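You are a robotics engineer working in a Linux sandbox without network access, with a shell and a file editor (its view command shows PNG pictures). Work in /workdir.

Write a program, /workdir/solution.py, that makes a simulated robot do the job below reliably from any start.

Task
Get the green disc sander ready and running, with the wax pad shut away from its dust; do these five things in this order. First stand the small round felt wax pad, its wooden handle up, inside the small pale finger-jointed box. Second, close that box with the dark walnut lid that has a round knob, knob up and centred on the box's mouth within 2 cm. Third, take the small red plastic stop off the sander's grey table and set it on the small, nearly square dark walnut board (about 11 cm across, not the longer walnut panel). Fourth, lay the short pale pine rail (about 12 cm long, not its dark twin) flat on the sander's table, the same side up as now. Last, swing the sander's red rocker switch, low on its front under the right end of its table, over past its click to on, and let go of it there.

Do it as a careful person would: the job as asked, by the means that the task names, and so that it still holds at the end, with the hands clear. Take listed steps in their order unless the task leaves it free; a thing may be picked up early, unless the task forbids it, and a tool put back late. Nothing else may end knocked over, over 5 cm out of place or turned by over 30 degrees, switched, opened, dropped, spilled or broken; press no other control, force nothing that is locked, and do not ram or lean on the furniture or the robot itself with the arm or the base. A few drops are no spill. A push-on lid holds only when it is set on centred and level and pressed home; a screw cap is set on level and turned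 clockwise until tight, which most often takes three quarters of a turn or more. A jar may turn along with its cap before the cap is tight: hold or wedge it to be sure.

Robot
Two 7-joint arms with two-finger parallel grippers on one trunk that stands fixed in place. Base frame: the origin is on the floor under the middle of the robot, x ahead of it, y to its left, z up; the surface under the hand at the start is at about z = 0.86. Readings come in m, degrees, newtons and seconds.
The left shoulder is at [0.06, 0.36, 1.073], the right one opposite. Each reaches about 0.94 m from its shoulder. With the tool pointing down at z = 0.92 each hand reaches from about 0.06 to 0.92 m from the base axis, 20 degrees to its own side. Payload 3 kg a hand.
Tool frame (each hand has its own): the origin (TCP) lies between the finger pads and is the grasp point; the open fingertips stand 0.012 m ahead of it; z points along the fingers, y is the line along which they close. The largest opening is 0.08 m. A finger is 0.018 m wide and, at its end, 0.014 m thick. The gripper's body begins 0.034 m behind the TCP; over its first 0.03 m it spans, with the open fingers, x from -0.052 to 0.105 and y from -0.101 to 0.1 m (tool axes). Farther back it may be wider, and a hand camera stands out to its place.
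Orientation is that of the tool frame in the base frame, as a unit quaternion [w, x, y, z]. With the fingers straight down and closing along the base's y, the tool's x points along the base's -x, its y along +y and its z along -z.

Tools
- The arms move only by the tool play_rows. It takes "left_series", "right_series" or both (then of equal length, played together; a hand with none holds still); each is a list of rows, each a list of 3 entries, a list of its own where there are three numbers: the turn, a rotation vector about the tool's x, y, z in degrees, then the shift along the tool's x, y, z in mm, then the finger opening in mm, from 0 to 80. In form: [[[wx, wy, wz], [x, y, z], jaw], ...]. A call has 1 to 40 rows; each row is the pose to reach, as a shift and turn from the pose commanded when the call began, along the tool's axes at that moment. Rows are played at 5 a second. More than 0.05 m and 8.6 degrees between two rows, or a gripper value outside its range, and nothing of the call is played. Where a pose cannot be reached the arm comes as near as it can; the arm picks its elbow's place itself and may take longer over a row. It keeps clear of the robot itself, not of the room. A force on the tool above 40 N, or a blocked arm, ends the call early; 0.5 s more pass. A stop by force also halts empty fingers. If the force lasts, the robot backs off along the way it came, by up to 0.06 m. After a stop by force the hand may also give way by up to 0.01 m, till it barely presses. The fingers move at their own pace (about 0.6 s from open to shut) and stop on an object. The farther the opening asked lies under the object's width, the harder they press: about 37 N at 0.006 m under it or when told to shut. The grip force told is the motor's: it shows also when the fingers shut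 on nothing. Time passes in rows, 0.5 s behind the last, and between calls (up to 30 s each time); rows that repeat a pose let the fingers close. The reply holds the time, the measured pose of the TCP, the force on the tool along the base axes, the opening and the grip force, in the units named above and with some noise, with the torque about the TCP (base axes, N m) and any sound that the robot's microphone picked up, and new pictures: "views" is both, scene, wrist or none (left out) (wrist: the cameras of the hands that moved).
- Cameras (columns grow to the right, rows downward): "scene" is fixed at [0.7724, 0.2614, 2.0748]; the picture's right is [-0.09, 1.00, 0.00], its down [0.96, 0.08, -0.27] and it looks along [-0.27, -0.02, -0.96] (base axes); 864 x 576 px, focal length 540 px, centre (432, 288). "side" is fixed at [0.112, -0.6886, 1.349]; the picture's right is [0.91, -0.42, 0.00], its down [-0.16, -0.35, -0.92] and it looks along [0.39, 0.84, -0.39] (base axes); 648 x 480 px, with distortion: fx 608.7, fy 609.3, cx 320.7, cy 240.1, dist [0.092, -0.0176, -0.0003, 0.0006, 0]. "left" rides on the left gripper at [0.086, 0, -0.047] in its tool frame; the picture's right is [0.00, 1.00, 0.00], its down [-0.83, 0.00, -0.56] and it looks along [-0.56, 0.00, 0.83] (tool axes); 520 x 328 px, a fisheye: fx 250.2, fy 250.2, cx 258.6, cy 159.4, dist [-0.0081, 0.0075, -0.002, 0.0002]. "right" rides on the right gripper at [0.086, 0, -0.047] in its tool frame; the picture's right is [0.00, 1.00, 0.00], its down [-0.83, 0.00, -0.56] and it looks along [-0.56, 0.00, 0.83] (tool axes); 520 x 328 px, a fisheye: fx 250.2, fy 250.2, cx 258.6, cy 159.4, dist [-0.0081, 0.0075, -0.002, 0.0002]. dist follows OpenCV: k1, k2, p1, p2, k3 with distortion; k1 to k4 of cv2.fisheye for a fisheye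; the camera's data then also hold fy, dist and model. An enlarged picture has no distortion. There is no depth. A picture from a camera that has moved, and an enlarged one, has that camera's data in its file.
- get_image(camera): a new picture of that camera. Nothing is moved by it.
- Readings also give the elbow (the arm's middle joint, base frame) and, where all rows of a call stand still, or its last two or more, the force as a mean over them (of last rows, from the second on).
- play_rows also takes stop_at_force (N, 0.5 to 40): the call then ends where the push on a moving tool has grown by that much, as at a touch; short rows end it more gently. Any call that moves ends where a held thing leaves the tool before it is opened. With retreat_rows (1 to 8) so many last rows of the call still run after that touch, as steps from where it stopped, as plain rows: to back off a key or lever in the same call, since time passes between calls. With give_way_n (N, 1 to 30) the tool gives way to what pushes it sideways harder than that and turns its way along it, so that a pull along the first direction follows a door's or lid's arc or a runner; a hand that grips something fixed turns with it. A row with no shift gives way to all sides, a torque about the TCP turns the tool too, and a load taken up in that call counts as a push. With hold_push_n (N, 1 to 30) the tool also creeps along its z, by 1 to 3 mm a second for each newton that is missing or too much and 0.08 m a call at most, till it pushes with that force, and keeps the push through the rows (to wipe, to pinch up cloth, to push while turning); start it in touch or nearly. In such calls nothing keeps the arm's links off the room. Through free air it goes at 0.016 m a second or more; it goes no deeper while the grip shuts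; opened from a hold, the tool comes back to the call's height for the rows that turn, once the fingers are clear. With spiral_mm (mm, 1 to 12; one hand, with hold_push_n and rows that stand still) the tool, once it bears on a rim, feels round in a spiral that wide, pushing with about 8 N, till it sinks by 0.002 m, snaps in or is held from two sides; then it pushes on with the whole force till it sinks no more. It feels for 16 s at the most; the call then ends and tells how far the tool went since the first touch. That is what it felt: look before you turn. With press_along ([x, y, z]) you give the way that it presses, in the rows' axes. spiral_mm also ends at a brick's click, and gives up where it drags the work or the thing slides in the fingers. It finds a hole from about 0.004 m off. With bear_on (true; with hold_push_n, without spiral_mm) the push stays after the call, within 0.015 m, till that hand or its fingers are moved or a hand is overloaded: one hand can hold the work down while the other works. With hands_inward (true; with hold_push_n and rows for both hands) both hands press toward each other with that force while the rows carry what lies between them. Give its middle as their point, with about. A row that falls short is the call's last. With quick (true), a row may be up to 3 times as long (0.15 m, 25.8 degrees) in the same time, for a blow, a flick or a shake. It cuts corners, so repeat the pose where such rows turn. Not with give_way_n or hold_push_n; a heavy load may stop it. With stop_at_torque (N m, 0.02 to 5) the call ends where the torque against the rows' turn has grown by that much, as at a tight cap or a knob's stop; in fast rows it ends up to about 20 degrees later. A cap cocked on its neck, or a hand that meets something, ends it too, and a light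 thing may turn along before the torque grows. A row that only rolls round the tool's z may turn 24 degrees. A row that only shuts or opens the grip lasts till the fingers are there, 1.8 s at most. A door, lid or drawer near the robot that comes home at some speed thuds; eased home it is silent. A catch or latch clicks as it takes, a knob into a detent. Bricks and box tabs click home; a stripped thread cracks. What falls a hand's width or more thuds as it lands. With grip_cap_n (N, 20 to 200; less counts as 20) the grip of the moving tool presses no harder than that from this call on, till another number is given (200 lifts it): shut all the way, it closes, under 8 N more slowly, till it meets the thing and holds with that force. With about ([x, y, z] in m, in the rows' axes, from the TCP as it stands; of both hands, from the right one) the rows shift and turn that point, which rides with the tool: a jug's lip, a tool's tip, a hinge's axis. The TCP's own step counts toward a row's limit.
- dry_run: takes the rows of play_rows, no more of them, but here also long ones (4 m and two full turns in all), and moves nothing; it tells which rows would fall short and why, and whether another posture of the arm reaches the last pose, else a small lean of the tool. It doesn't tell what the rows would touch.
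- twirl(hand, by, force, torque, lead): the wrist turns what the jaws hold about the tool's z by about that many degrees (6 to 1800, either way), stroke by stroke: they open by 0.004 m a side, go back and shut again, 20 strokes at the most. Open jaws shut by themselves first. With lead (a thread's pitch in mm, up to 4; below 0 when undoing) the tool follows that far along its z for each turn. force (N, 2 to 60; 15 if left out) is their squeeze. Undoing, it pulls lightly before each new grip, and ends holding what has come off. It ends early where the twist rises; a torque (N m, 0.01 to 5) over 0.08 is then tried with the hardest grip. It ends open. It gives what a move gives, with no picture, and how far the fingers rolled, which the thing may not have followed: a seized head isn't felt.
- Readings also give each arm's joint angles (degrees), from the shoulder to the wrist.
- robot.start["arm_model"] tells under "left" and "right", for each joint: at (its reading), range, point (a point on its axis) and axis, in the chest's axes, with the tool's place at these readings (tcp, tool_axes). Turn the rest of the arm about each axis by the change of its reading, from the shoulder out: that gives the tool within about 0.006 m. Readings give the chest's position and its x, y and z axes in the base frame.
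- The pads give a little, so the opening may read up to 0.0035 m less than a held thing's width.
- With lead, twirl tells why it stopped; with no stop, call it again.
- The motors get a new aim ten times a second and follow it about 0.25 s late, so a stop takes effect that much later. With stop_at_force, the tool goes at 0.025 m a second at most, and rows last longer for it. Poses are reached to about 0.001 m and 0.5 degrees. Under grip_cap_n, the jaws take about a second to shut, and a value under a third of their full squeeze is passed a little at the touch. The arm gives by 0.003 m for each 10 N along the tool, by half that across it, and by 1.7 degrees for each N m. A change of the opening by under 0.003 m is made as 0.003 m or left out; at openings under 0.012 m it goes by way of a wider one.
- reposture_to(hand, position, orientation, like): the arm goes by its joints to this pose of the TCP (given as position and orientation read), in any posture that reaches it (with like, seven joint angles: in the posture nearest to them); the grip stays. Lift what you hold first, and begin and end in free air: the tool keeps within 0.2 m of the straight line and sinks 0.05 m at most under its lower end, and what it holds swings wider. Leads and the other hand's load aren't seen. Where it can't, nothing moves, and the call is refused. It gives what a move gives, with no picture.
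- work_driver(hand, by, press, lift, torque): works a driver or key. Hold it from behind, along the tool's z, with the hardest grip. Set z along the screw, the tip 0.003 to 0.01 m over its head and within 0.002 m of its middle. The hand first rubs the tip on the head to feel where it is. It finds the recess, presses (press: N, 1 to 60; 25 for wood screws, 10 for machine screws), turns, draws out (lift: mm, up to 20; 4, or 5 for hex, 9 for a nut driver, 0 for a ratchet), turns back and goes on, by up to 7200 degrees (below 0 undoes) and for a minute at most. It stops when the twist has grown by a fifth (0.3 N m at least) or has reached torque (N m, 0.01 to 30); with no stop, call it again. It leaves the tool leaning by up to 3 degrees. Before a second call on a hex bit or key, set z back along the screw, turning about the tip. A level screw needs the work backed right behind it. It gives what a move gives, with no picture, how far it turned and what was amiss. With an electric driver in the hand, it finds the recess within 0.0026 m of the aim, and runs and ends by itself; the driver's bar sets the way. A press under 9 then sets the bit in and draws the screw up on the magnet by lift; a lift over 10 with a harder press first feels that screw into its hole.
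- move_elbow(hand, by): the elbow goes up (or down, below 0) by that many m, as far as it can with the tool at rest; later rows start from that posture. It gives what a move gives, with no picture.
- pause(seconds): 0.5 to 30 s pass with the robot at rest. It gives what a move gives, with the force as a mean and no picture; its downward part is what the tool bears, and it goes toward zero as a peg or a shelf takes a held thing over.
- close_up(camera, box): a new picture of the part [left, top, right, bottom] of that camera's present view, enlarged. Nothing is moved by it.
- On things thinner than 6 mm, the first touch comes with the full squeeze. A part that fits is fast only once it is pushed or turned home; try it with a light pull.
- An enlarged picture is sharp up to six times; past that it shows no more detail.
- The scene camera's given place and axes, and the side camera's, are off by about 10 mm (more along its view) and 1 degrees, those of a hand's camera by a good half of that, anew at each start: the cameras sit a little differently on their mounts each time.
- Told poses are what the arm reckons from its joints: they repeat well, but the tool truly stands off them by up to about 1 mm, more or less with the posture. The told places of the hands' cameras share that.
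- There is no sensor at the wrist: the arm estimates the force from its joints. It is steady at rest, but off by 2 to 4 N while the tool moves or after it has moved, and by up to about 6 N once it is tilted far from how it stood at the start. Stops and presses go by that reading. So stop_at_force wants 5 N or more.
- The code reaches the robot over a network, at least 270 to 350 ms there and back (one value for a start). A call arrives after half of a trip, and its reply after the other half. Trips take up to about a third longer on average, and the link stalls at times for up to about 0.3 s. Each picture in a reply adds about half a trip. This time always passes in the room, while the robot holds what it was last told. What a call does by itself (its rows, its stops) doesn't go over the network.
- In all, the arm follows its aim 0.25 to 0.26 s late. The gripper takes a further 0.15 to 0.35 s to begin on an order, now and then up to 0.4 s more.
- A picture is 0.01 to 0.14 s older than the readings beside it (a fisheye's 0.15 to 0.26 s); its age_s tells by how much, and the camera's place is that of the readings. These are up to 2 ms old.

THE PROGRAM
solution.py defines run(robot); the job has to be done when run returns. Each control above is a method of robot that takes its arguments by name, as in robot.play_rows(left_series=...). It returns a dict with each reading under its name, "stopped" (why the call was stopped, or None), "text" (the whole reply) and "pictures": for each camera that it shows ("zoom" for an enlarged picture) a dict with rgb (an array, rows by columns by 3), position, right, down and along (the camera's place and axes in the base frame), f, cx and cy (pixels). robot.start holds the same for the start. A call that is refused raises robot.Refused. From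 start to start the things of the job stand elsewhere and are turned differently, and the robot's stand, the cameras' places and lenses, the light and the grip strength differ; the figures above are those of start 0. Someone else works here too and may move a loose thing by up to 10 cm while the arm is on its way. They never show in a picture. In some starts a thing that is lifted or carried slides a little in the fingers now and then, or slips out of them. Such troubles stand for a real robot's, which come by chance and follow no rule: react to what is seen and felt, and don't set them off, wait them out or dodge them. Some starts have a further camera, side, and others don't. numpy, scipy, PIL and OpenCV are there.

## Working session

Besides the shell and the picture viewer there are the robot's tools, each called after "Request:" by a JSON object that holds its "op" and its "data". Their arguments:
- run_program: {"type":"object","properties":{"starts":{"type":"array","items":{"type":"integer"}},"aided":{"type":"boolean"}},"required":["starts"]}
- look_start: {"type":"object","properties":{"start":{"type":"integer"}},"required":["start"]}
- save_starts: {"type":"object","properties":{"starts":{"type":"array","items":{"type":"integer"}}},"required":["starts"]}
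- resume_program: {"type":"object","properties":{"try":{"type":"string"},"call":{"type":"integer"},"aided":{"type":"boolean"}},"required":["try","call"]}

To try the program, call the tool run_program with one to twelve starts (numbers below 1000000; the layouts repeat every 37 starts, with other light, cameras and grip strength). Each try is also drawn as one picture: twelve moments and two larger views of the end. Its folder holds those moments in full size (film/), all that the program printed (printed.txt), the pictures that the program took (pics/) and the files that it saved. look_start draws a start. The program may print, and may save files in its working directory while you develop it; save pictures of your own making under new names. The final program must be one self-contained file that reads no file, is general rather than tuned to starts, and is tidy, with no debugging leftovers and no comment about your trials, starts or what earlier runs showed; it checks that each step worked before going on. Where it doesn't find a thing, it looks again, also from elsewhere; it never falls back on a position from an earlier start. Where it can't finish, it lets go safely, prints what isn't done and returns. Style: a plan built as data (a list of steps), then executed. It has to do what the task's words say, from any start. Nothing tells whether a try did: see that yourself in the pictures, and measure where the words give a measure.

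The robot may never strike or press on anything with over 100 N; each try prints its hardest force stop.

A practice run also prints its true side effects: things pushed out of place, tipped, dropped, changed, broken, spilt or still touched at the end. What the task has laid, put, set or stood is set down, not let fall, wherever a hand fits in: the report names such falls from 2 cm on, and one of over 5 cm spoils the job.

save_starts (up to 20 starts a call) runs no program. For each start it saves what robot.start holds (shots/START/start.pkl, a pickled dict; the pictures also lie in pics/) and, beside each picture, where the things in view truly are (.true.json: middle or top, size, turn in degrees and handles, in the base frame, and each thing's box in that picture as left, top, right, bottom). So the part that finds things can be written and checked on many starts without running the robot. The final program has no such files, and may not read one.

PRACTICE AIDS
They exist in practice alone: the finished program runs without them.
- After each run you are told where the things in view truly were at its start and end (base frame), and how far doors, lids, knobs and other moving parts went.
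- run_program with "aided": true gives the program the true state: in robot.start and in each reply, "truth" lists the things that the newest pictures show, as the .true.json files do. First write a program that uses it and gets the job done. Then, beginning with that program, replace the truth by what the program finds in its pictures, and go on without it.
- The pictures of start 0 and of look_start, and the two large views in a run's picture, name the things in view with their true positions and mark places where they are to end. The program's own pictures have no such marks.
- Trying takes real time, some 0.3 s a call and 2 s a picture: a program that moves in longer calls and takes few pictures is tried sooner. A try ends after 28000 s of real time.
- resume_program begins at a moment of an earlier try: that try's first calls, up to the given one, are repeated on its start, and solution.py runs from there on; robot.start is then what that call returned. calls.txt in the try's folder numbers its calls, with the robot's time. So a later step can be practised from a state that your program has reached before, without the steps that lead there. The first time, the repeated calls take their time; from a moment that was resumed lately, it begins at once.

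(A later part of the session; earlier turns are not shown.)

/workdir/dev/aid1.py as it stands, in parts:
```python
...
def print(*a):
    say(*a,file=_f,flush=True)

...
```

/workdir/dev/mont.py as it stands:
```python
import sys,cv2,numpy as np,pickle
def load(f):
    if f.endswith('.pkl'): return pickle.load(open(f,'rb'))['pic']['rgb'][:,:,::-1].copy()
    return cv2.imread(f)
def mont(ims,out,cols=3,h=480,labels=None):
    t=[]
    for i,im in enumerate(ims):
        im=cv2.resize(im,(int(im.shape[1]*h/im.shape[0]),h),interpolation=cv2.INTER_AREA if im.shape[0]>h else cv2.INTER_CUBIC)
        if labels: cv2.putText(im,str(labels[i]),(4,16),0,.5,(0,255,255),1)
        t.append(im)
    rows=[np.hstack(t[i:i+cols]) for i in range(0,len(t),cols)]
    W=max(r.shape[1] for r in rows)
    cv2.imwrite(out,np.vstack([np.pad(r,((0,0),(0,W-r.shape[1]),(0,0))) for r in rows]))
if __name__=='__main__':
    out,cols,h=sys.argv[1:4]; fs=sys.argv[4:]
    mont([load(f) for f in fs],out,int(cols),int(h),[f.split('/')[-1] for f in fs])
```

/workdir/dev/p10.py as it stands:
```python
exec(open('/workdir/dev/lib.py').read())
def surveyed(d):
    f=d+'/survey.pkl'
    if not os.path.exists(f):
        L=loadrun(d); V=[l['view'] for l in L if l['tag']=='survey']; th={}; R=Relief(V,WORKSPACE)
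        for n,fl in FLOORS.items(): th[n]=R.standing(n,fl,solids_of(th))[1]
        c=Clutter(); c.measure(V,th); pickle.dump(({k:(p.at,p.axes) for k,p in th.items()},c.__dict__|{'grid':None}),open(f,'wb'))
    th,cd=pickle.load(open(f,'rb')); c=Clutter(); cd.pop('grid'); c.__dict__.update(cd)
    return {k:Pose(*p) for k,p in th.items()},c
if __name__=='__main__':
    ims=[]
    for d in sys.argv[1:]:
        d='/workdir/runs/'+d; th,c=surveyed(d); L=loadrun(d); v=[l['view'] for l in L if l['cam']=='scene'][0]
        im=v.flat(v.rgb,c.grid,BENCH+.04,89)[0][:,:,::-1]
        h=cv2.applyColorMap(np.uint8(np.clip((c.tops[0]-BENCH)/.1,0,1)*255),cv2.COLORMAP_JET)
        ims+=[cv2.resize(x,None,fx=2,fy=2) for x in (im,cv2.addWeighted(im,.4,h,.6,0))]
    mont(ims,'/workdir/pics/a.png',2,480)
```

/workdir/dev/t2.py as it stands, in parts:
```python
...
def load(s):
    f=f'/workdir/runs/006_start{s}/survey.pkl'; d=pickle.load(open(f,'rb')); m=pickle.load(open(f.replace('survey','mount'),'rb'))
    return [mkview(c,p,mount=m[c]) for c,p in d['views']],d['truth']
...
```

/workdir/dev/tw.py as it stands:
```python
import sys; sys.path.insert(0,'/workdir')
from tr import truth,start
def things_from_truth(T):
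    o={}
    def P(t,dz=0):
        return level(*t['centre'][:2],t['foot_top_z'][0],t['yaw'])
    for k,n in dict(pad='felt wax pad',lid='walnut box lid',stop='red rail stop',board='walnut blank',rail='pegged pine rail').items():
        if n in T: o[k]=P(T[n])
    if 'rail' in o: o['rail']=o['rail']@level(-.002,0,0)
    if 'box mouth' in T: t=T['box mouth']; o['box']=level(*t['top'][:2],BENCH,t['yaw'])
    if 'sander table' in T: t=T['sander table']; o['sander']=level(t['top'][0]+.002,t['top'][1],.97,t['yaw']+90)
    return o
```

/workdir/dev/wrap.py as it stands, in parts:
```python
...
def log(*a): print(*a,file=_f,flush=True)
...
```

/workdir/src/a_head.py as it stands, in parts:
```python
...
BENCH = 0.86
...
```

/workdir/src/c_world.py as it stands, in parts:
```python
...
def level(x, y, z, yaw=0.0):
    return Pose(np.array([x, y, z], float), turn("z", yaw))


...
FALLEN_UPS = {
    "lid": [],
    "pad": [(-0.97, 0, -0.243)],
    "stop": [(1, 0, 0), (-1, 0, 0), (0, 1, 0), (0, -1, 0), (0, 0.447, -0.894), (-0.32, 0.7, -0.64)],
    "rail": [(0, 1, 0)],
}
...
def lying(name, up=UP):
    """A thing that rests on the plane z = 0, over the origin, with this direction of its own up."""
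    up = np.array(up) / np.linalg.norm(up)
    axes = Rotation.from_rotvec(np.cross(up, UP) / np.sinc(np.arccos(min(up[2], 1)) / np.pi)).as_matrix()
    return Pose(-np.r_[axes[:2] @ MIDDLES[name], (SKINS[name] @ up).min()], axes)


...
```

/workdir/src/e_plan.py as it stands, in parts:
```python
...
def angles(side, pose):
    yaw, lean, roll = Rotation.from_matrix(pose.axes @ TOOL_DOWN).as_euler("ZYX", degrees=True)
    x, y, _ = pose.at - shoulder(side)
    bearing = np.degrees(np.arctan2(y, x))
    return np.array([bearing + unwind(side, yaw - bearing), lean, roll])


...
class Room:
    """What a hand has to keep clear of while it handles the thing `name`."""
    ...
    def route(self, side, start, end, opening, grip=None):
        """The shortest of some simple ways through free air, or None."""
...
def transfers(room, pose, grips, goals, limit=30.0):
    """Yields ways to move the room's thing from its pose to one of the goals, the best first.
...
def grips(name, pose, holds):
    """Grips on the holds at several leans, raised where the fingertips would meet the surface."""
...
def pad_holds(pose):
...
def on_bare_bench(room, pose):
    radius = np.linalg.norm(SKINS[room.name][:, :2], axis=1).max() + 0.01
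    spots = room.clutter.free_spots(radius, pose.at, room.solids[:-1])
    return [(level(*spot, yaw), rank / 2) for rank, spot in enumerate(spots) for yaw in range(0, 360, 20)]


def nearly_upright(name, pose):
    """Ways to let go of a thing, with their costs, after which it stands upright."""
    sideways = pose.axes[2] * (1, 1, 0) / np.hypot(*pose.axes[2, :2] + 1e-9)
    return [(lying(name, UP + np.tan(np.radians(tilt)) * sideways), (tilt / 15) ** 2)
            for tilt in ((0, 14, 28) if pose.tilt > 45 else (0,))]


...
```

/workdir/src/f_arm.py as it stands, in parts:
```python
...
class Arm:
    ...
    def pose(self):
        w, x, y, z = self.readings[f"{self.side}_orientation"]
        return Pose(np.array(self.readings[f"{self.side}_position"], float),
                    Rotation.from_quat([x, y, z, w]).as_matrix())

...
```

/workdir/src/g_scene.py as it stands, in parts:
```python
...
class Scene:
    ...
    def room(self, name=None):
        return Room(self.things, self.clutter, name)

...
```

```bash
cd /workdir; for s in 1 16 28 8 35; do echo "=== $s"; sed -n '/HOOK/,$p' runs/023_start$s/detail.txt | grep -v "located\|heard\|red \|down \|lineup\|rubbed\|shows after\|shows over\|raised\|inhand\| 6 \[" | cut -c1-150 | sed 's/stopped in row.*as much as//' | awk '{k=$1$2} {c[k]++; if(c[k]<=5) print}' | head -42; done
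```

```text
=== 1
  HOOK drop pad tilted [0.5531, 0.1254, 0.9783]
  fallen pad 0.48 [-5.2, 2.8, 2.0] y-0.1 tilt104/108 6 2
plan pad left 1.4 [-29.   0.   0.] [40.  0. -0.] w 28 final False tilt 104 8.4 t 172.3
  shows hover_pad pad 0.26 1.1 [-5.2, 2.8, 2.0] y-0.1 tilt104/108
  fallen pad 0.49 [-5.3, 2.3, 1.9] y0.2 tilt104/108 6 2
plan pad left 1.4 [-29.   0.   0.] [40.  0. -0.] w 28 final False tilt 104 12.0 t 203.0
   stop:  w 12 [0.5773, 0.1153, 0.9082] [1.8, -0.2, 6.0] 0.0347
  fallen pad 0.49 [-6.6, 1.9, 2.0] y0.2 tilt104/107 6 2
plan pad left 3.5 [-28.   0.   0.] [40.  0. -0.] w 28 final False tilt 104 9.1 t 242.3
   stop:  w 12 [0.5754, 0.1159, 0.9082] [2.9, 0.2, 8.9] 0.0349
  fallen pad 0.48 [-5.7, 2.4, 1.6] y-0.5 tilt104/108 6 2
plan pad left 5.4 [-26.   0.   0.] [40.  0. -0.] w 28 final False tilt 104 11.7 t 280.7
  picked 0.0267 t 302.2
  fallen pad 0.58 [1.0, 0.3, -1.0] y0.1 tilt104/105 6 2
plan pad left 2.4 [-140.   20.    0.] [-100.   20.    0.] w 28 final False tilt 104 18.5 t 336.2
  shows hover_pad pad 0.46 0.8 [1.0, 0.3, -1.0] y0.1 tilt104/105
  picked 0.027 t 362.7
end t 390.2
=== 16
  HOOK drop pad tilted [0.5662, 0.1236, 0.9796]
  fallen pad 0.68 [1.1, 1.6, -0.0] y-0.3 tilt104/105 6 2
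  fallen pad 0.71 [1.2, 0.6, -0.7] y-0.4 tilt104/105 6 3
  fallen pad 0.7 [1.2, 1.0, -0.4] y-0.2 tilt104/105 6 2
  fallen pad 0.69 [1.0, 0.6, -0.9] y0.3 tilt104/105 6 3
  fallen pad 0.69 [1.6, 1.2, -2.0] y-0.1 tilt104/105 6 2
end t 264.5
=== 28
  HOOK drop pad tilted [0.6707, 0.0531, 0.9793]
  fallen pad 0.17 [-219.5, -167.3, -12.0] y-0.5 tilt0/180 6 2
  fallen pad 0.3 [-33.2, 587.8, -9.8] y-0.2 tilt104/180 14 16
  fallen pad 0.13 [-220.0, -175.4, -9.4] y-0.2 tilt0/180 6 1
  fallen pad 0.31 [-36.3, 495.7, -16.7] y-0.1 tilt104/180 13 16
  fallen pad 0.14 [-219.7, -166.4, -13.2] y-0.2 tilt4/180 6 1
end t 740.6
=== 8
  HOOK drop pad tilted [0.4852, 0.0398, 0.9788]
  fallen pad 0.62 [0.8, 0.7, 1.0] y-0.5 tilt0/0 6 2
plan pad left 0.0 [0. 0. 0.] [-7.  0.  0.] w 28 final True tilt 0 0.4 t 135.6
  shows hover_pad pad 0.59 0.7 [0.8, 0.7, 1.0] y-0.5 tilt0/0
  picked 0.0274 t 149.6
plan lid left 0.0 [0. 0. 0.] [-0.  0.  0.] w 18 final True tilt 0 0.1 t 168.6
  shows hover_lid lid 0.71 1.0 [1.3, -0.0, 0.0] y0.2 tilt0/0
  picked 0.0177 t 181.0
  HOOK drop lid plain [0.7492, 0.1208, 0.9883]
  fallen lid 0.62 [1.5, 0.2, 0.6] y-0.6 tilt10/10 6 2
plan lid left 0.4 [  7. -10.  10.] [15. -7. -0.] w 18 final True tilt 0 0.2 t 229.8
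  shows hover_lid lid 0.58 0.7 [1.5, 0.2, 0.6] y-0.6 tilt10/10
  picked 0.0174 t 244.5
plan stop left 0.2 [ 25. -10.   0.] [ 11. -10.   0.] w 28 final True tilt 0 0.5 t 261.9
  shows hover_stop stop 0.54 1.4 [1.7, 1.3, -0.0] y2.6 tilt0/0
  picked 0.0277 t 272.8
  HOOK drop stop tilted [0.7972, 0.4659, 1.0526]
  fallen stop 0.56 [-0.6, 0.0, -1.9] y0.3 tilt164/158 6 6
plan stop left 13.0 [-43. -20.  -2.] [-20. -20.  -2.] w 32 final True tilt 164 5.3 t 311.1
  shows hover_stop stop 0.53 0.7 [-0.6, 0.0, -1.9] y0.3 tilt164/158
   TRUTH moved pegged walnut rail [ 6. -5.  0.] 0 t 330.5
   stop:   12 [0.7189, 0.4708, 0.8902] [-0.9, -0.3, 2.6] 0.043
  fallen stop 0.64 [0.2, -0.2, -3.4] y-0.5 tilt166/158 6 7
plan stop left 15.5 [-44. -20.  -1.] [-24. -20.  -1.] w 32 final True tilt 166 7.8 t 356.4
   stop:   12 [0.7277, 0.463, 0.875] [0.5, 0.7, 0.8] 0.043
  fallen stop 0.63 [0.1, 0.2, -4.0] y0.5 tilt164/158 6 6
plan stop left 21.9 [-43. -20.  -2.] [-14. -20.  -2.] w 32 final True tilt 164 13.9 t 404.6
   stop:   12 [0.7271, 0.4634, 0.8755] [0.2, 0.8, 0.7] 0.043
  fallen stop 0.63 [-0.0, 0.0, -3.8] y-0.6 tilt165/158 6 4
plan stop left 26.3 [-64. -20.  -2.] [-24. -20.  -2.] w 42 final True tilt 165 5.6 t 452.8
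  picked 0.0319 t 474.6
   TRUTH moved wood chip [  0. 100. 200.] 0 t 513.1
  fallen stop 0.68 [1.0, 0.0, -1.2] y-1.8 tilt160/158 6 4
plan rail left 3.0 [ 33. -10.   0.] [ 69. -10.   0.] w 45 final True tilt 0 4.7 t 516.2
  shows hover_rail rail 0.52 0.7 [0.1, 0.6, 0.0] y0.4 tilt0/0
  picked 0.0447 t 540.2
  HOOK drop rail plain [0.5541, 0.3674, 0.98]
  fallen rail 0.74 [0.6, 0.5, -0.2] y-0.4 tilt0/0 6 3
plan rail left 3.5 [38. 20. -0.] [-111.   20.    0.] w 45 final True tilt 0 10.1 t 570.4
  shows hover_rail rail 0.63 1.0 [0.6, 0.5, -0.2] y-0.4 tilt0/0
  picked 0.0447 t 592.5
pressed left 0.0 [-92.  25.   9.] 0.234
=== 35
  HOOK drop pad tilted [0.615, -0.2253, 0.9794]
  fallen pad 0.53 [-1.1, 1.5, -0.6] y0.2 tilt104/105 6 2
plan pad left 8.1 [-72. -20.   0.] [-140.   56.   -0.] w 28 final False tilt 28 17.1 t 137.7
  shows hover_pad pad 0.36 0.4 [-1.1, 1.5, -0.6] y0.2 tilt104/105
  fallen pad 0.57 [-0.5, 1.0, -1.4] y0.2 tilt104/105 6 3
plan pad left 8.4 [-72. -20.  -0.] [-140.   56.    0.] w 28 final False tilt 28 17.1 t 206.1
  picked 0.0267 t 234.5
  fallen pad 0.63 [-0.4, -0.8, 0.2] y-0.5 tilt0/0 6 3
plan pad right 0.0 [15.  0.  0.] [6. 0. 0.] w 28 final True tilt 0 0.6 t 300.9
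  shows hover_pad pad 0.57 1.0 [-0.4, -0.8, 0.2] y-0.5 tilt0/0
  picked 0.0273 t 324.2
plan lid right 0.0 [0. 0. 0.] [0. 0. 0.] w 18 final True tilt 0 0.1 t 342.2
  shows hover_lid lid 0.7 0.9 [-0.5, -0.1, 0.0] y0.0 tilt0/0
  picked 0.0175 t 355.5
  HOOK drop lid plain [0.4732, -0.0958, 0.975]
  fallen lid 0.68 [-0.5, -0.5, -0.5] y0.1 tilt0/0 6 4
plan lid right 0.4 [ 15. -10.  -0.] [ 15. -10.   0.] w 18 final True tilt 0 0.2 t 383.7
  shows hover_lid lid 0.66 0.8 [-0.5, -0.5, -0.5] y0.1 tilt0/0
  picked 0.0175 t 398.2
plan stop left 1.1 [ 17. -20.   0.] [-19. -20.   0.] w 32 final True tilt 0 0.9 t 417.4
   TRUTH moved wood chip [-130. -215. -200.] 0 t 428.5
  shows hover_stop stop 0.66 3.7 [-0.0, -1.6, 0.0] y2.4 tilt0/0
  picked 0.0319 t 437.8
  HOOK drop stop plain [0.8735, 0.2424, 0.9821]
   TRUTH moved wood chip [130. 215. 200.] 0 t 467.3
  fallen stop 0.72 [-1.1, -1.0, 0.0] y0.4 tilt0/0 5 4
plan stop left 2.7 [-22. -20.  -0.] [-19. -20.  -0.] w 32 final True tilt 0 0.2 t 475.7
   TRUTH moved wood chip [   0. -100. -200.] 0 t 482.7
  shows hover_stop stop 0.45 6.2 [-1.1, -1.0, 0.0] y0.4 tilt0/0
   TRUTH moved wood chip [-130. -115.    0.] 0 t 485.8
   TRUTH moved wood chip [130. 215. 200.] 0 t 500.9
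  standing stop 0.74 [-1.0, -0.6, 0.0] y-1.2 tilt0/0 5
plan stop left 2.9 [-23. -20.  -0.] [-19. -20.  -0.] w 32 final True tilt 0 0.2 t 507.3
  picked 0.0316 t 520.4
plan rail right 2.9 [ 70. -10.   0.] [ 69. -10.   0.] w 45 final True tilt 0 5.6 t 537.0
  shows hover_rail rail 0.49 0.5 [-1.4, -0.5, -0.0] y-0.2 tilt0/0
  picked 0.0448 t 564.9
  HOOK drop rail plain [0.6157, 0.0859, 1.0012]
  fallen rail 0.66 [-0.7, -0.5, 0.5] y-0.3 tilt0/0 6 4
plan rail right 11.1 [ 32. -10.   0.] [ 69. -10.   0.] w 45 final True tilt 0 7.9 t 602.3
  shows hover_rail rail 0.57 0.4 [-0.7, -0.5, 0.5] y-0.3 tilt0/0
   stop:   12 [0.5525, 0.1584, 0.8955] [2.3, -1.6, -0.3] 0.0589
```

```bash
cd /workdir; cat > dev/t12.py <<'E'
__name__='x'; exec(open('/workdir/dev/p10.py').read())
def tipped(x,y,yaw,z=BENCH): return level(x,y,z,yaw)@lying('pad',FALLEN_UPS['pad'][0])
th,c=surveyed('/workdir/runs/023_start1'); 
for yaw in range(0,360,45):
    th['pad']=pose=tipped(.45,.15,yaw); room=Room(th,c,'pad'); bare=on_bare_bench(room,pose)
    ends=[(p@l,a+b) for p,a in bare for l,b in nearly_upright('pad',pose)]; t=time.time(); o=[]
    for m in itertools.islice(transfers(room,pose,list(grips('pad',pose,pad_holds(pose))),ends),12):
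        r=room.route(m.side,m.lift[-1],m.lower[-1],m.grip.width,m.grip); o.append((m.side,round(float(m.cost),1),angles(m.side,m.lift[0]).round().tolist(),angles(m.side,m.lower[0]).round().tolist(),bool(r)))
        if r: break
    print(yaw,pose.axes[:,2].round(1),len(o),o[-1:],round(time.time()-t,1))
E
python3 dev/t12.py; python3 - <<'E'
exec(open('/workdir/dev/lib.py').read())
ims=[]
for s in (1,16,28):
    L=pickle.load(open(f'/workdir/runs/023_start{s}/log.pkl','rb')); P=[l for l in L if l['tag']=='locate_pad']
    ims+=[np.array(l['pic']['rgb'])[:,:,::-1] for l in (P[-4:-1:2] if s==16 else P[7:10:2] if s==1 else P[1:4:2])]
mont(ims,'/workdir/pics/a.png',3,300)
E
```

```text
0 [ 1.   0.  -0.2] 1 [('left', 9.7, [-180.0, -20.0, 0.0], [-120.0, 56.0, 0.0], True)] 9.1
45 [ 0.7  0.7 -0.2] 1 [('left', 9.4, [-135.0, -10.0, 0.0], [-80.0, 66.0, -0.0], True)] 10.0
90 [ 0.   1.  -0.2] 1 [('left', 8.0, [-90.0, -20.0, 0.0], [-80.0, 56.0, -0.0], True)] 6.6
135 [-0.7  0.7 -0.2] 1 [('left', 9.4, [-45.0, -20.0, 0.0], [-40.0, 56.0, -0.0], True)] 9.0
180 [-1.   0.  -0.2] 1 [('left', 7.5, [0.0, -20.0, -0.0], [40.0, 56.0, -0.0], True)] 9.0
225 [-0.7 -0.7 -0.2] 1 [('right', 7.5, [45.0, -20.0, -0.0], [100.0, 56.0, 0.0], True)] 9.7
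270 [-0.  -1.  -0.2] 1 [('right', 7.5, [90.0, -20.0, 0.0], [20.0, 56.0, 0.0], True)] 6.2
315 [ 0.7 -0.7 -0.2] 1 [('right', 7.9, [135.0, -20.0, 0.0], [80.0, 56.0, 0.0], True)] 9.9
```

View /workdir/pics/a.png

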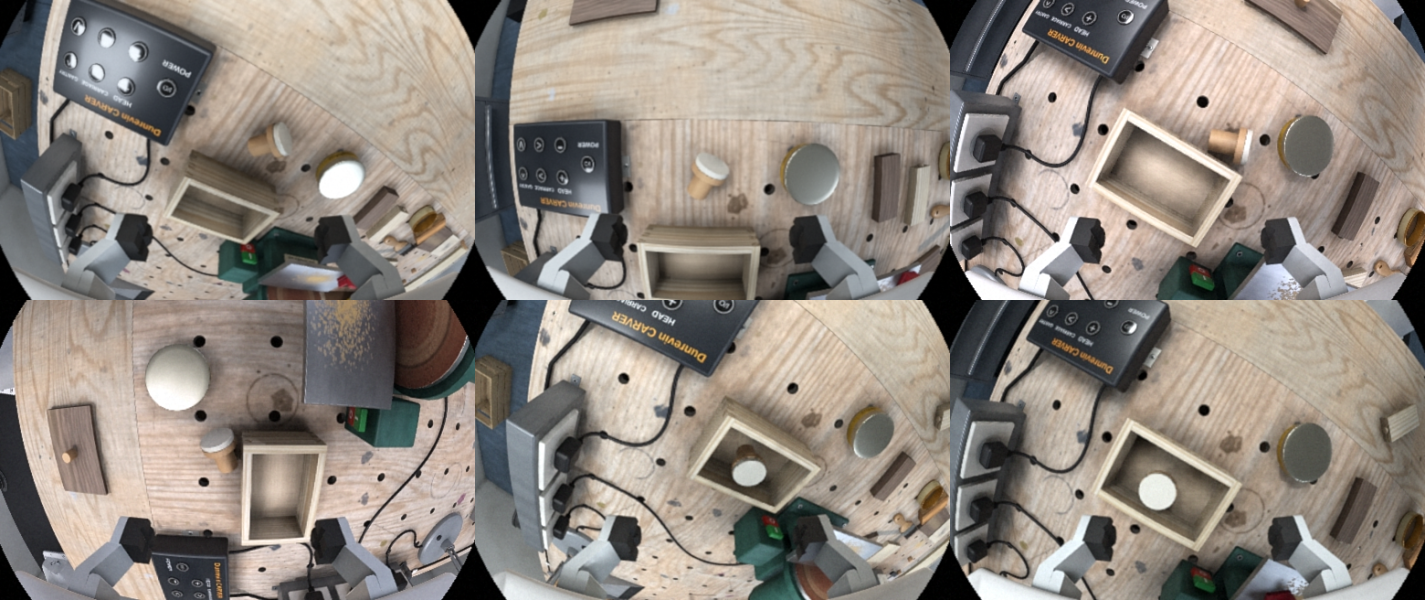

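```bash
cd /workdir; cat src/[a-y]_*.py > solution.py; wc src/*.py; cat src/a_head.py src/b_cam.py src/c_world.py
```

```text
   35    90   756 src/a_head.py
  224  1222 10743 src/b_cam.py
  165   873  6784 src/c_world.py
  306  2015 16305 src/d_see.py
  451  2675 20444 src/e_plan.py
  139   660  6270 src/f_arm.py
  141   692  6160 src/g_scene.py
  213   842  9049 src/h_job.py
 1674  9069 76511 total
import contextlib
import functools
import heapq
import itertools
from collections.abc import Callable
from dataclasses import dataclass, field, replace

import cv2
import numpy as np
from scipy import ndimage
from scipy.linalg import null_space
from scipy.optimize import least_squares, minimize
from scipy.spatial.transform import Rotation
from scipy.stats import qmc

BENCH = 0.86
UP = np.array([0.0, 0.0, 1.0])
TOOL_DOWN = np.diag([-1.0, 1.0, -1.0])


def turn(axis, degrees):
    return Rotation.from_euler(axis, degrees, degrees=True).as_matrix()


def first(pair):
    return pair[0]


def squared(vectors):
    return np.einsum("...i,...i", vectors, vectors)


def wrap(degrees, period=360):
    return (degrees + period / 2) % period - period / 2


# ---------------------------------------------------------------- the hand's shape

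def block(x, y, z):
    """The eight corners of an axis-aligned block."""
    return np.array(list(itertools.product(x, y, z)), float).reshape(2, 2, 2, 3)


def taper(x0, y0, z0, x1, y1, z1):
    """The eight corners of a block whose cross-section changes along z."""
    return np.concatenate([block(x0, y0, (z0, z0))[:, :, :1], block(x1, y1, (z1, z1))[:, :, :1]], 2)


def skin(corners, step=0.006):
    """Points that cover the faces of an eight-cornered solid."""
    grid, outer = corners, False
    for axis in range(3):
        count = int(np.ceil(np.linalg.norm(np.diff(corners, axis=axis), axis=-1).max() / step)) + 1
        share = np.linspace(0, 1, max(count, 2)).reshape([-1 if a == axis else 1 for a in range(4)])
        grid = np.take(grid, [0], axis) * (1 - share) + np.take(grid, [1], axis) * share
        outer = outer | (share == 0) | (share == 1)
    return grid[outer[..., 0]]


def finger_parts(opening):
    parts = []
    for side in (-1, 1):
        tip, root = side * (opening / 2 + np.array([[0, 0.014], [0.012, 0.026]]))
        parts += [block((-0.009, 0.009), tip, (-0.008, 0.012)),
                  taper((-0.009, 0.009), tip, -0.008, (-0.0105, 0.0105), root, -0.022),
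                  block((-0.0105, 0.0105), root, (-0.034, -0.022))]
    return parts


PALM_PARTS = [
    taper((-0.019, 0.019), (-0.093, 0.093), -0.034, (-0.022, 0.022), (-0.102, 0.102), -0.044),
    taper((-0.022, 0.022), (-0.102, 0.102), -0.044, (-0.031, 0.031), (-0.104, 0.104), -0.104),
    block((-0.053, -0.028), (-0.017, 0.017), (-0.085, -0.042)),
    block((-0.014, 0.014), (-0.014, 0.014), (-0.014, 0.014)) @ turn("y", 34) + (0.091, 0, -0.061),
    block((-0.03, 0.03), (-0.006, 0.006), (-0.006, 0.006)) @ turn("y", 28) + (0.055, 0, -0.082),
    block((-0.04, 0.04), (-0.095, 0.095), (-0.15, -0.104)),
]
PALM = np.concatenate([skin(part, 0.008) for part in PALM_PARTS])
PALM_FACE = skin(PALM_PARTS[0])
CAMERA, CAMERA_AXIS = np.array([0.086, 0, -0.047]), np.array([-0.56, 0, 0.828])
OPEN, SHUT = 0.08, 0.0


@functools.cache
def finger_skin(opening):
    return np.concatenate([skin(part, 0.005) for part in finger_parts(opening)])


def hand_skin(opening):
    return np.concatenate([PALM, finger_skin(opening)])


# ---------------------------------------------------------------- cameras

class View:
    """A picture with its camera's model. `mount` corrects the camera's told pose, and
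    `hidden` holds points on what blocks the view (the camera's own hand)."""

    def __init__(self, camera, picture, mount=np.zeros(6), hidden=np.zeros((0, 3))):
        self.camera, self.rgb = camera, np.asarray(picture["rgb"], np.uint8)
        self.told_at = np.array(picture["position"], float)
        axes = np.array([picture["right"], picture["down"], picture["along"]], float).T
        self.told_axes = Rotation.from_matrix(axes).as_matrix()
        self.focal = np.array([picture["f"], picture.get("fy", picture["f"])])
        self.middle = np.array([picture["cx"], picture["cy"]]) - 0.5
        self.fisheye = picture["dist"] if picture.get("model") == "fisheye" else None
        self.remount(mount)
        self.usable = self.clear_pixels(hidden)

    def remount(self, mount):
        self.at = self.told_at + self.told_axes @ mount[:3]
        self.axes = self.told_axes @ Rotation.from_rotvec(mount[3:]).as_matrix()

    def clear_pixels(self, hidden):
        usable = np.ones(self.rgb.shape[:2], np.uint8)
        if self.fisheye is not None:
            rows, columns = np.indices(usable.shape)
            usable[np.hypot(columns - self.middle[0], rows - self.middle[1]) > self.focal[0]] = 0
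        hidden = hidden[(hidden - self.at) @ self.axes[:, 2] > 0.02]
        radii = self.focal[0] * 0.006 / np.linalg.norm(hidden - self.at, axis=1)
        for (column, row), radius in zip(self.project(hidden).astype(int).tolist(), radii):
            cv2.circle(usable, (column, row), int(radius), 0, -1)
        return cv2.erode(usable, np.ones((3, 3)), borderValue=0, borderType=cv2.BORDER_CONSTANT)

    def bend(self, angle):
        return angle * (1 + sum(k * angle ** (2 * i + 2) for i, k in enumerate(self.fisheye)))

    def project(self, points):
        local = (np.asarray(points) - self.at) @ self.axes
        if self.fisheye is None:
            scale = 1 / np.maximum(local[..., 2], 1e-4)
        else:
            radius = np.hypot(local[..., 0], local[..., 1]) + 1e-12
            scale = self.bend(np.arctan2(radius, local[..., 2])) / radius
        return local[..., :2] * scale[..., None] * self.focal + self.middle

    def rays(self, pixels):
        flat = (np.asarray(pixels, float) - self.middle) / self.focal
        if self.fisheye is not None:
            radius = np.linalg.norm(flat, axis=-1, keepdims=True) + 1e-12
            angle = radius
            for _ in range(3):
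                angle = angle + radius - self.bend(angle)
            flat = flat / radius * np.tan(np.minimum(angle, 1.5))
        return np.concatenate([flat, np.ones_like(flat[..., :1])], -1) @ self.axes.T

    def on_plane(self, pixels, z):
        rays = self.rays(pixels)
        return self.at + rays * ((z - self.at[2]) / rays[..., 2])[..., None]

    def at_pixels(self, image, pixels):
        values = cv2.remap(image, pixels, None, cv2.INTER_LINEAR, borderMode=cv2.BORDER_REPLICATE)
        return values, cv2.remap(self.usable, pixels, None, cv2.INTER_NEAREST) > 0

    def sample(self, image, points):
        """The image's values at some points, and which of the points are in view."""
        values, seen = self.at_pixels(image, np.clip(self.project(points), -9, 9999).astype(np.float32)[None])
        return values[0], seen[0]

    def flat(self, image, grid, z, degrees):
        """The image laid on a grid at this height, and which cells are seen, and from within so
        many degrees of straight above. Only every eighth cell is projected."""
        rows, columns = grid.shape
        points = grid.place(np.moveaxis(np.mgrid[-4.5:rows + 8:8, -4.5:columns + 8:8], 0, -1), z)
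        steepness = (self.at[2] - z) / np.linalg.norm(self.at - points, axis=-1)
        pixels, steepness = (cv2.resize(np.clip(coarse, -9999, 9999).astype(np.float32), None, fx=8, fy=8)
                             [8:8 + rows, 8:8 + columns] for coarse in (self.project(points), steepness))
        values, seen = self.at_pixels(image, pixels)
        return values, seen & (steepness > np.cos(np.radians(degrees)))

    def tones(self):
        """Log brightness, redness and yellowness, each relative to the bench's wood."""
        red, green, blue = np.moveaxis(np.log(blur(self.rgb.astype(np.float32), 0.7) + 12), -1, 0)
        tones = np.dstack([(red + green + blue) / 3, 2 * (red - green), 2 * (green - blue)])
        values, seen = self.flat(tones, WORKSPACE, BENCH, 62)
        values = values[seen][::7] if seen.sum() > 500 else tones[self.usable > 0]
        wood = values[values[:, 1] + values[:, 2] > np.percentile(values[:, 1] + values[:, 2], 35)]
        return tones - np.median(wood[wood[:, 0] >= np.median(wood[:, 0])], axis=0)


class Grid:
    """A level raster over the bench; rows run along x and columns along y."""

    def __init__(self, low, high, step):
        self.low, self.step = np.array(low[:2], float), step
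        self.shape = tuple(np.ceil((np.array(high[:2]) - self.low) / step).astype(int) + 1)

    def place(self, cells, z):
        xy = self.low + np.asarray(cells) * self.step
        return np.concatenate([xy, np.full_like(xy[..., :1], z)], -1)

    def points(self, z):
        return self.place(np.moveaxis(np.indices(self.shape), 0, -1), z)


WORKSPACE = Grid((0.14, -0.62), (1.1, 0.86), 0.002)


def blur(image, sigma):
    return cv2.GaussianBlur(image, (0, 0), sigma)


def bench_matches(views, grid, reach):
    """Spots of the bench found in two views: (view, pixels, other view, pixels) per pair."""
    half, flats, matches = 12, [], []
    for view in views:
        light, seen = view.flat(np.log(view.rgb.mean(2, dtype=np.float32) + 20), grid, BENCH, 52)
        flats.append((blur(light, 1) - blur(light, 5), cv2.erode(np.uint8(seen), np.ones((2 * half + 1,) * 2))))
    for (a, (one, seen_a)), (b, (other, seen_b)) in itertools.combinations(enumerate(flats), 2):
        both = cv2.erode(seen_a & seen_b, np.ones((3, 3)))
        edge = half + reach
        both[:edge], both[-edge:], both[:, :edge], both[:, -edge:] = 0, 0, 0, 0
        corners = cv2.goodFeaturesToTrack(np.clip(one, -0.06, 0.06), 120, 0.02, 12, mask=both, blockSize=9)
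        here, there = [], []
        for column, row in (() if corners is None else corners[:, 0].astype(int)):
            fit = cv2.matchTemplate(other[row - edge:row + edge + 1, column - edge:column + edge + 1],
                                    one[row - half:row + half + 1, column - half:column + half + 1],
                                    cv2.TM_CCOEFF_NORMED)
            i, j = np.unravel_index(fit.argmax(), fit.shape)
            if fit[i, j] > 0.75 and 0 < i < 2 * reach and 0 < j < 2 * reach:
                here.append((row, column))
                there.append((row + i - reach + vertex(*fit[i - 1:i + 2, j]),
                              column + j - reach + vertex(*fit[i, j - 1:j + 2])))
        if here:
            matches.append((views[a], views[a].project(grid.place(here, BENCH)),
                            views[b], views[b].project(grid.place(there, BENCH))))
    return matches


def vertex(before, peak, after):
    """Where the parabola through three neighbouring samples peaks."""
    return 0.5 * (before - after) / np.minimum(before - 2 * peak + after, -1e-9)


def calibrate(views, grid):
    """The corrections of the cameras' mounts that make all views agree on the bench's grain."""
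    cameras = sorted({view.camera for view in views})
    spread = np.tile([0.006] * 3 + [0.012] * 3, len(cameras))

    def mounts(values):
        found = dict(zip(cameras, (values * spread).reshape(-1, 6)))
        for view in views:
            view.remount(found[view.camera])
        return found

    def misfit(values):
        mounts(values)
        gaps = np.concatenate([a.on_plane(p, BENCH) - b.on_plane(q, BENCH) for a, p, b, q in matches])
        return np.r_[gaps[:, :2].ravel() / scale, 0.3 * values]

    values = np.zeros(len(spread))
    for reach, scales in ((26, (0.01, 0.003)), (6, (0.0015,)), (3, (0.0007,))):
        mounts(values)
        matches = bench_matches(views, grid, reach)
        for scale in scales if matches else ():
            values = least_squares(misfit, values, loss="cauchy", max_nfev=25).x
    return mounts(values)


# ---------------------------------------------------------------- the things

@dataclass(frozen=True, eq=False)
class Pose:
    at: np.ndarray
    axes: np.ndarray = field(default_factory=lambda: np.eye(3))

    def __matmul__(self, other):
        return Pose(self.place(other.at), self.axes @ other.axes)

    def place(self, points):
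        return np.asarray(points) @ self.axes.T + self.at

    def local(self, points):
        return (points - self.at) @ self.axes

    def inverse(self):
        return Pose(-self.at @ self.axes, self.axes.T)

    def shifted(self, by):
        return Pose(self.at + by, self.axes)

    @property
    def yaw(self):
        return np.degrees(np.arctan2(self.axes[1, 0], self.axes[0, 0]))

    @property
    def tilt(self):
        return np.degrees(np.arccos(np.clip(self.axes[2, 2], -1, 1)))


def level(x, y, z, yaw=0.0):
    return Pose(np.array([x, y, z], float), turn("z", yaw))


@dataclass(frozen=True, eq=False)
class Solid:
    """A block, or a cylinder about its own z, with these half sizes."""
    pose: Pose
    half: np.ndarray
    round: bool = False

    def moved(self, pose):
        return replace(self, pose=pose @ self.pose)

    def distance(self, points):
        x, y, z = np.moveaxis(np.abs(self.pose.local(points)), -1, 0)
        gaps = [np.hypot(x, y) - self.half[0]] if self.round else [x - self.half[0], y - self.half[1]]
        gaps.append(z - self.half[2])
        return np.sqrt(sum(np.maximum(gap, 0) ** 2 for gap in gaps)) + np.minimum(np.maximum.reduce(gaps), 0)

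    def skin(self):
        points = skin(block(*[(-h, h) for h in self.half]))
        if self.round:
            flat = points[:, :2]
            flat *= (np.abs(flat).max(1) / (np.linalg.norm(flat, axis=1) + 1e-9))[:, None]
        return self.pose.place(points)


def cuboid(x, y, z):
    ends = np.array([x, y, z]) / 1000
    return Solid(Pose(ends.mean(1)), (ends[:, 1] - ends[:, 0]) / 2)


def upright_drum(radius, z):
    return replace(cuboid((-radius, radius), (-radius, radius), z), round=True)


def level_drum(radius, x, z):
    """A cylinder whose axis runs along x at the height z."""
    return upright_drum(radius, x).moved(Pose(np.array([0, 0, z / 1000]), turn("y", 90)))


# Shapes in mm. The loose things stand on their origin; the sander's origin is the middle of
# its table, with x pointing at the disc.
SHAPES = {
    "pad": [upright_drum(14, (14, 50)), upright_drum(23, (6, 14)), upright_drum(22, (0, 6))],
    "lid": [cuboid((-75, 75), (-50, 50), (4, 12)), upright_drum(9, (12, 34)),
            cuboid((-63, 63), (-38, 38), (0, 4))],
    "box": [cuboid((-75, 75), (40, 50), (0, 60)), cuboid((-75, 75), (-50, -40), (0, 60)),
            cuboid((65, 75), (-50, 50), (0, 60)), cuboid((-75, -65), (-50, 50), (0, 60)),
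            cuboid((-65, 65), (-40, 40), (0, 5))],
    "stop": [cuboid((-16, 16), (-14, 14), (0, 8)), cuboid((-16, 16), (6, 14), (8, 30)),
             cuboid((-16, -8), (-14, 6), (8, 20))],
    "rail": [cuboid((-55, 55), (-22.5, 22.5), (0, 22))],
    "board": [cuboid((-50, 50), (-55, 55), (0, 16))],
    "sander": [cuboid((-48, 48), (-100, 100), (-10, 0)), cuboid((52, 122), (-149, -93), (-110, -30)),
               level_drum(75, (52, 64), 15), level_drum(84, (64, 78), 15), level_drum(53, (78, 235), 15),
               cuboid((8, 200), (-76, 76), (-100, -10)),
               cuboid((-22, 205), (-91, 91), (-110, -100))],
}
SKINS = {name: np.concatenate([solid.skin() for solid in shape]) for name, shape in SHAPES.items()}
MIDDLES = {name: (points.min(0) + points.max(0)) / 2 for name, points in SKINS.items()} | {"sander": np.zeros(3)}
RADII = {name: min(np.ptp(points, axis=0).max() / 2, 0.1) for name, points in SKINS.items()}
DRAWN_SOLIDS = {"sander": 3, "pad": 2}
SYMMETRY = {"pad": 1, "lid": 180, "box": 180, "stop": 360, "rail": 180, "board": 180, "sander": 360}
TABLE_HEIGHT = 0.11

# The heights on which the things stand at first, in the order in which they are looked for.
FLOORS = dict.fromkeys(("sander", "box", "lid", "board", "rail", "pad"), BENCH) | {"stop": BENCH + TABLE_HEIGHT}

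# The things that are carried, and which other directions of theirs may point up after a fall.
FALLEN_UPS = {
    "lid": [],
    "pad": [(-0.97, 0, -0.243)],
    "stop": [(1, 0, 0), (-1, 0, 0), (0, 1, 0), (0, -1, 0), (0, 0.447, -0.894), (-0.32, 0.7, -0.64)],
    "rail": [(0, 1, 0)],
}

# Colours as the mean and the spread of View.tones, and the spots (mm) where the things show them.
COLOURS = {
    "walnut": ((-0.48, 0.08, -0.01), (0.25, 0.07, 0.08)),
    "pine": ((0.1, -0.1, -0.03), (0.28, 0.06, 0.08)),
    "beech": ((-0.12, 0.19, 0.26), (0.3, 0.09, 0.09)),
    "red": ((-1.0, 1.9, -0.5), (0.8, 0.6, 0.35)),
    "green": ((-0.7, -0.95, -0.1), (0.5, 0.3, 0.2)),
    "steel": ((-0.2, -0.21, -0.27), (0.6, 0.12, 0.12)),
}
SPOTS = {
    "pad": {"beech": [(0, 0, 44), (0, 0, 32), (0, 0, 20)]},
    "lid": {"walnut": list(itertools.product((-55, 55), (-30, 0, 30), (11,))), "beech": [(0, 0, 29)]},
    "box": {"pine": list(itertools.product((-50, 0, 50), (-45, 45), (58,))) + [(-70, 0, 58), (70, 0, 58)]},
    "stop": {"red": [(-10, 9, 14), (8, 10, 22), (-12, -7, 12), (9, -6, 4)]},
    "rail": {"pine": list(itertools.product((-42, 0, 42), (-12, 12), (20,)))},
    "board": {"walnut": list(itertools.product((-35, 35), (-38, 0, 38), (15,)))},
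    "sander": {"green": [(87, -121, -35), (130, 0, 50), (170, 0, 50)],
               "steel": list(itertools.product((-35, 30), (-85, 85), (0,)))},
}
BENCH_TOP = Solid(level(0.9, 0, BENCH - 0.05), np.array([0.75, 2.0, 0.05]))


def lying(name, up=UP):
    """A thing that rests on the plane z = 0, over the origin, with this direction of its own up."""
    up = np.array(up) / np.linalg.norm(up)
    axes = Rotation.from_rotvec(np.cross(up, UP) / np.sinc(np.arccos(min(up[2], 1)) / np.pi)).as_matrix()
    return Pose(-np.r_[axes[:2] @ MIDDLES[name], (SKINS[name] @ up).min()], axes)


def foot(name, pose):
    """The height of a thing's lowest point."""
    return pose.place(SKINS[name])[:, 2].min()


def settled(name, pose):
    """Where a thing comes to stand when it is let go of a little askew."""
    if pose.tilt > 45:
        return pose
    x, y, _ = pose.at
    return level(x, y, foot(name, pose), pose.yaw)


def solids_of(things, but=()):
    return [solid.moved(pose) for name, pose in things.items() if name not in but for solid in SHAPES[name]]


def clearance(points, solids, most=0.05):
    """How far the points keep from the solids, counted up to `most`."""
    low, high = points.min(0), points.max(0)
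    middle, radius = (low + high) / 2, np.linalg.norm(high - low) / 2
    for solid in solids:
        if solid.distance(middle) < radius + most:
            most = min(most, solid.distance(points).min())
    return most
```

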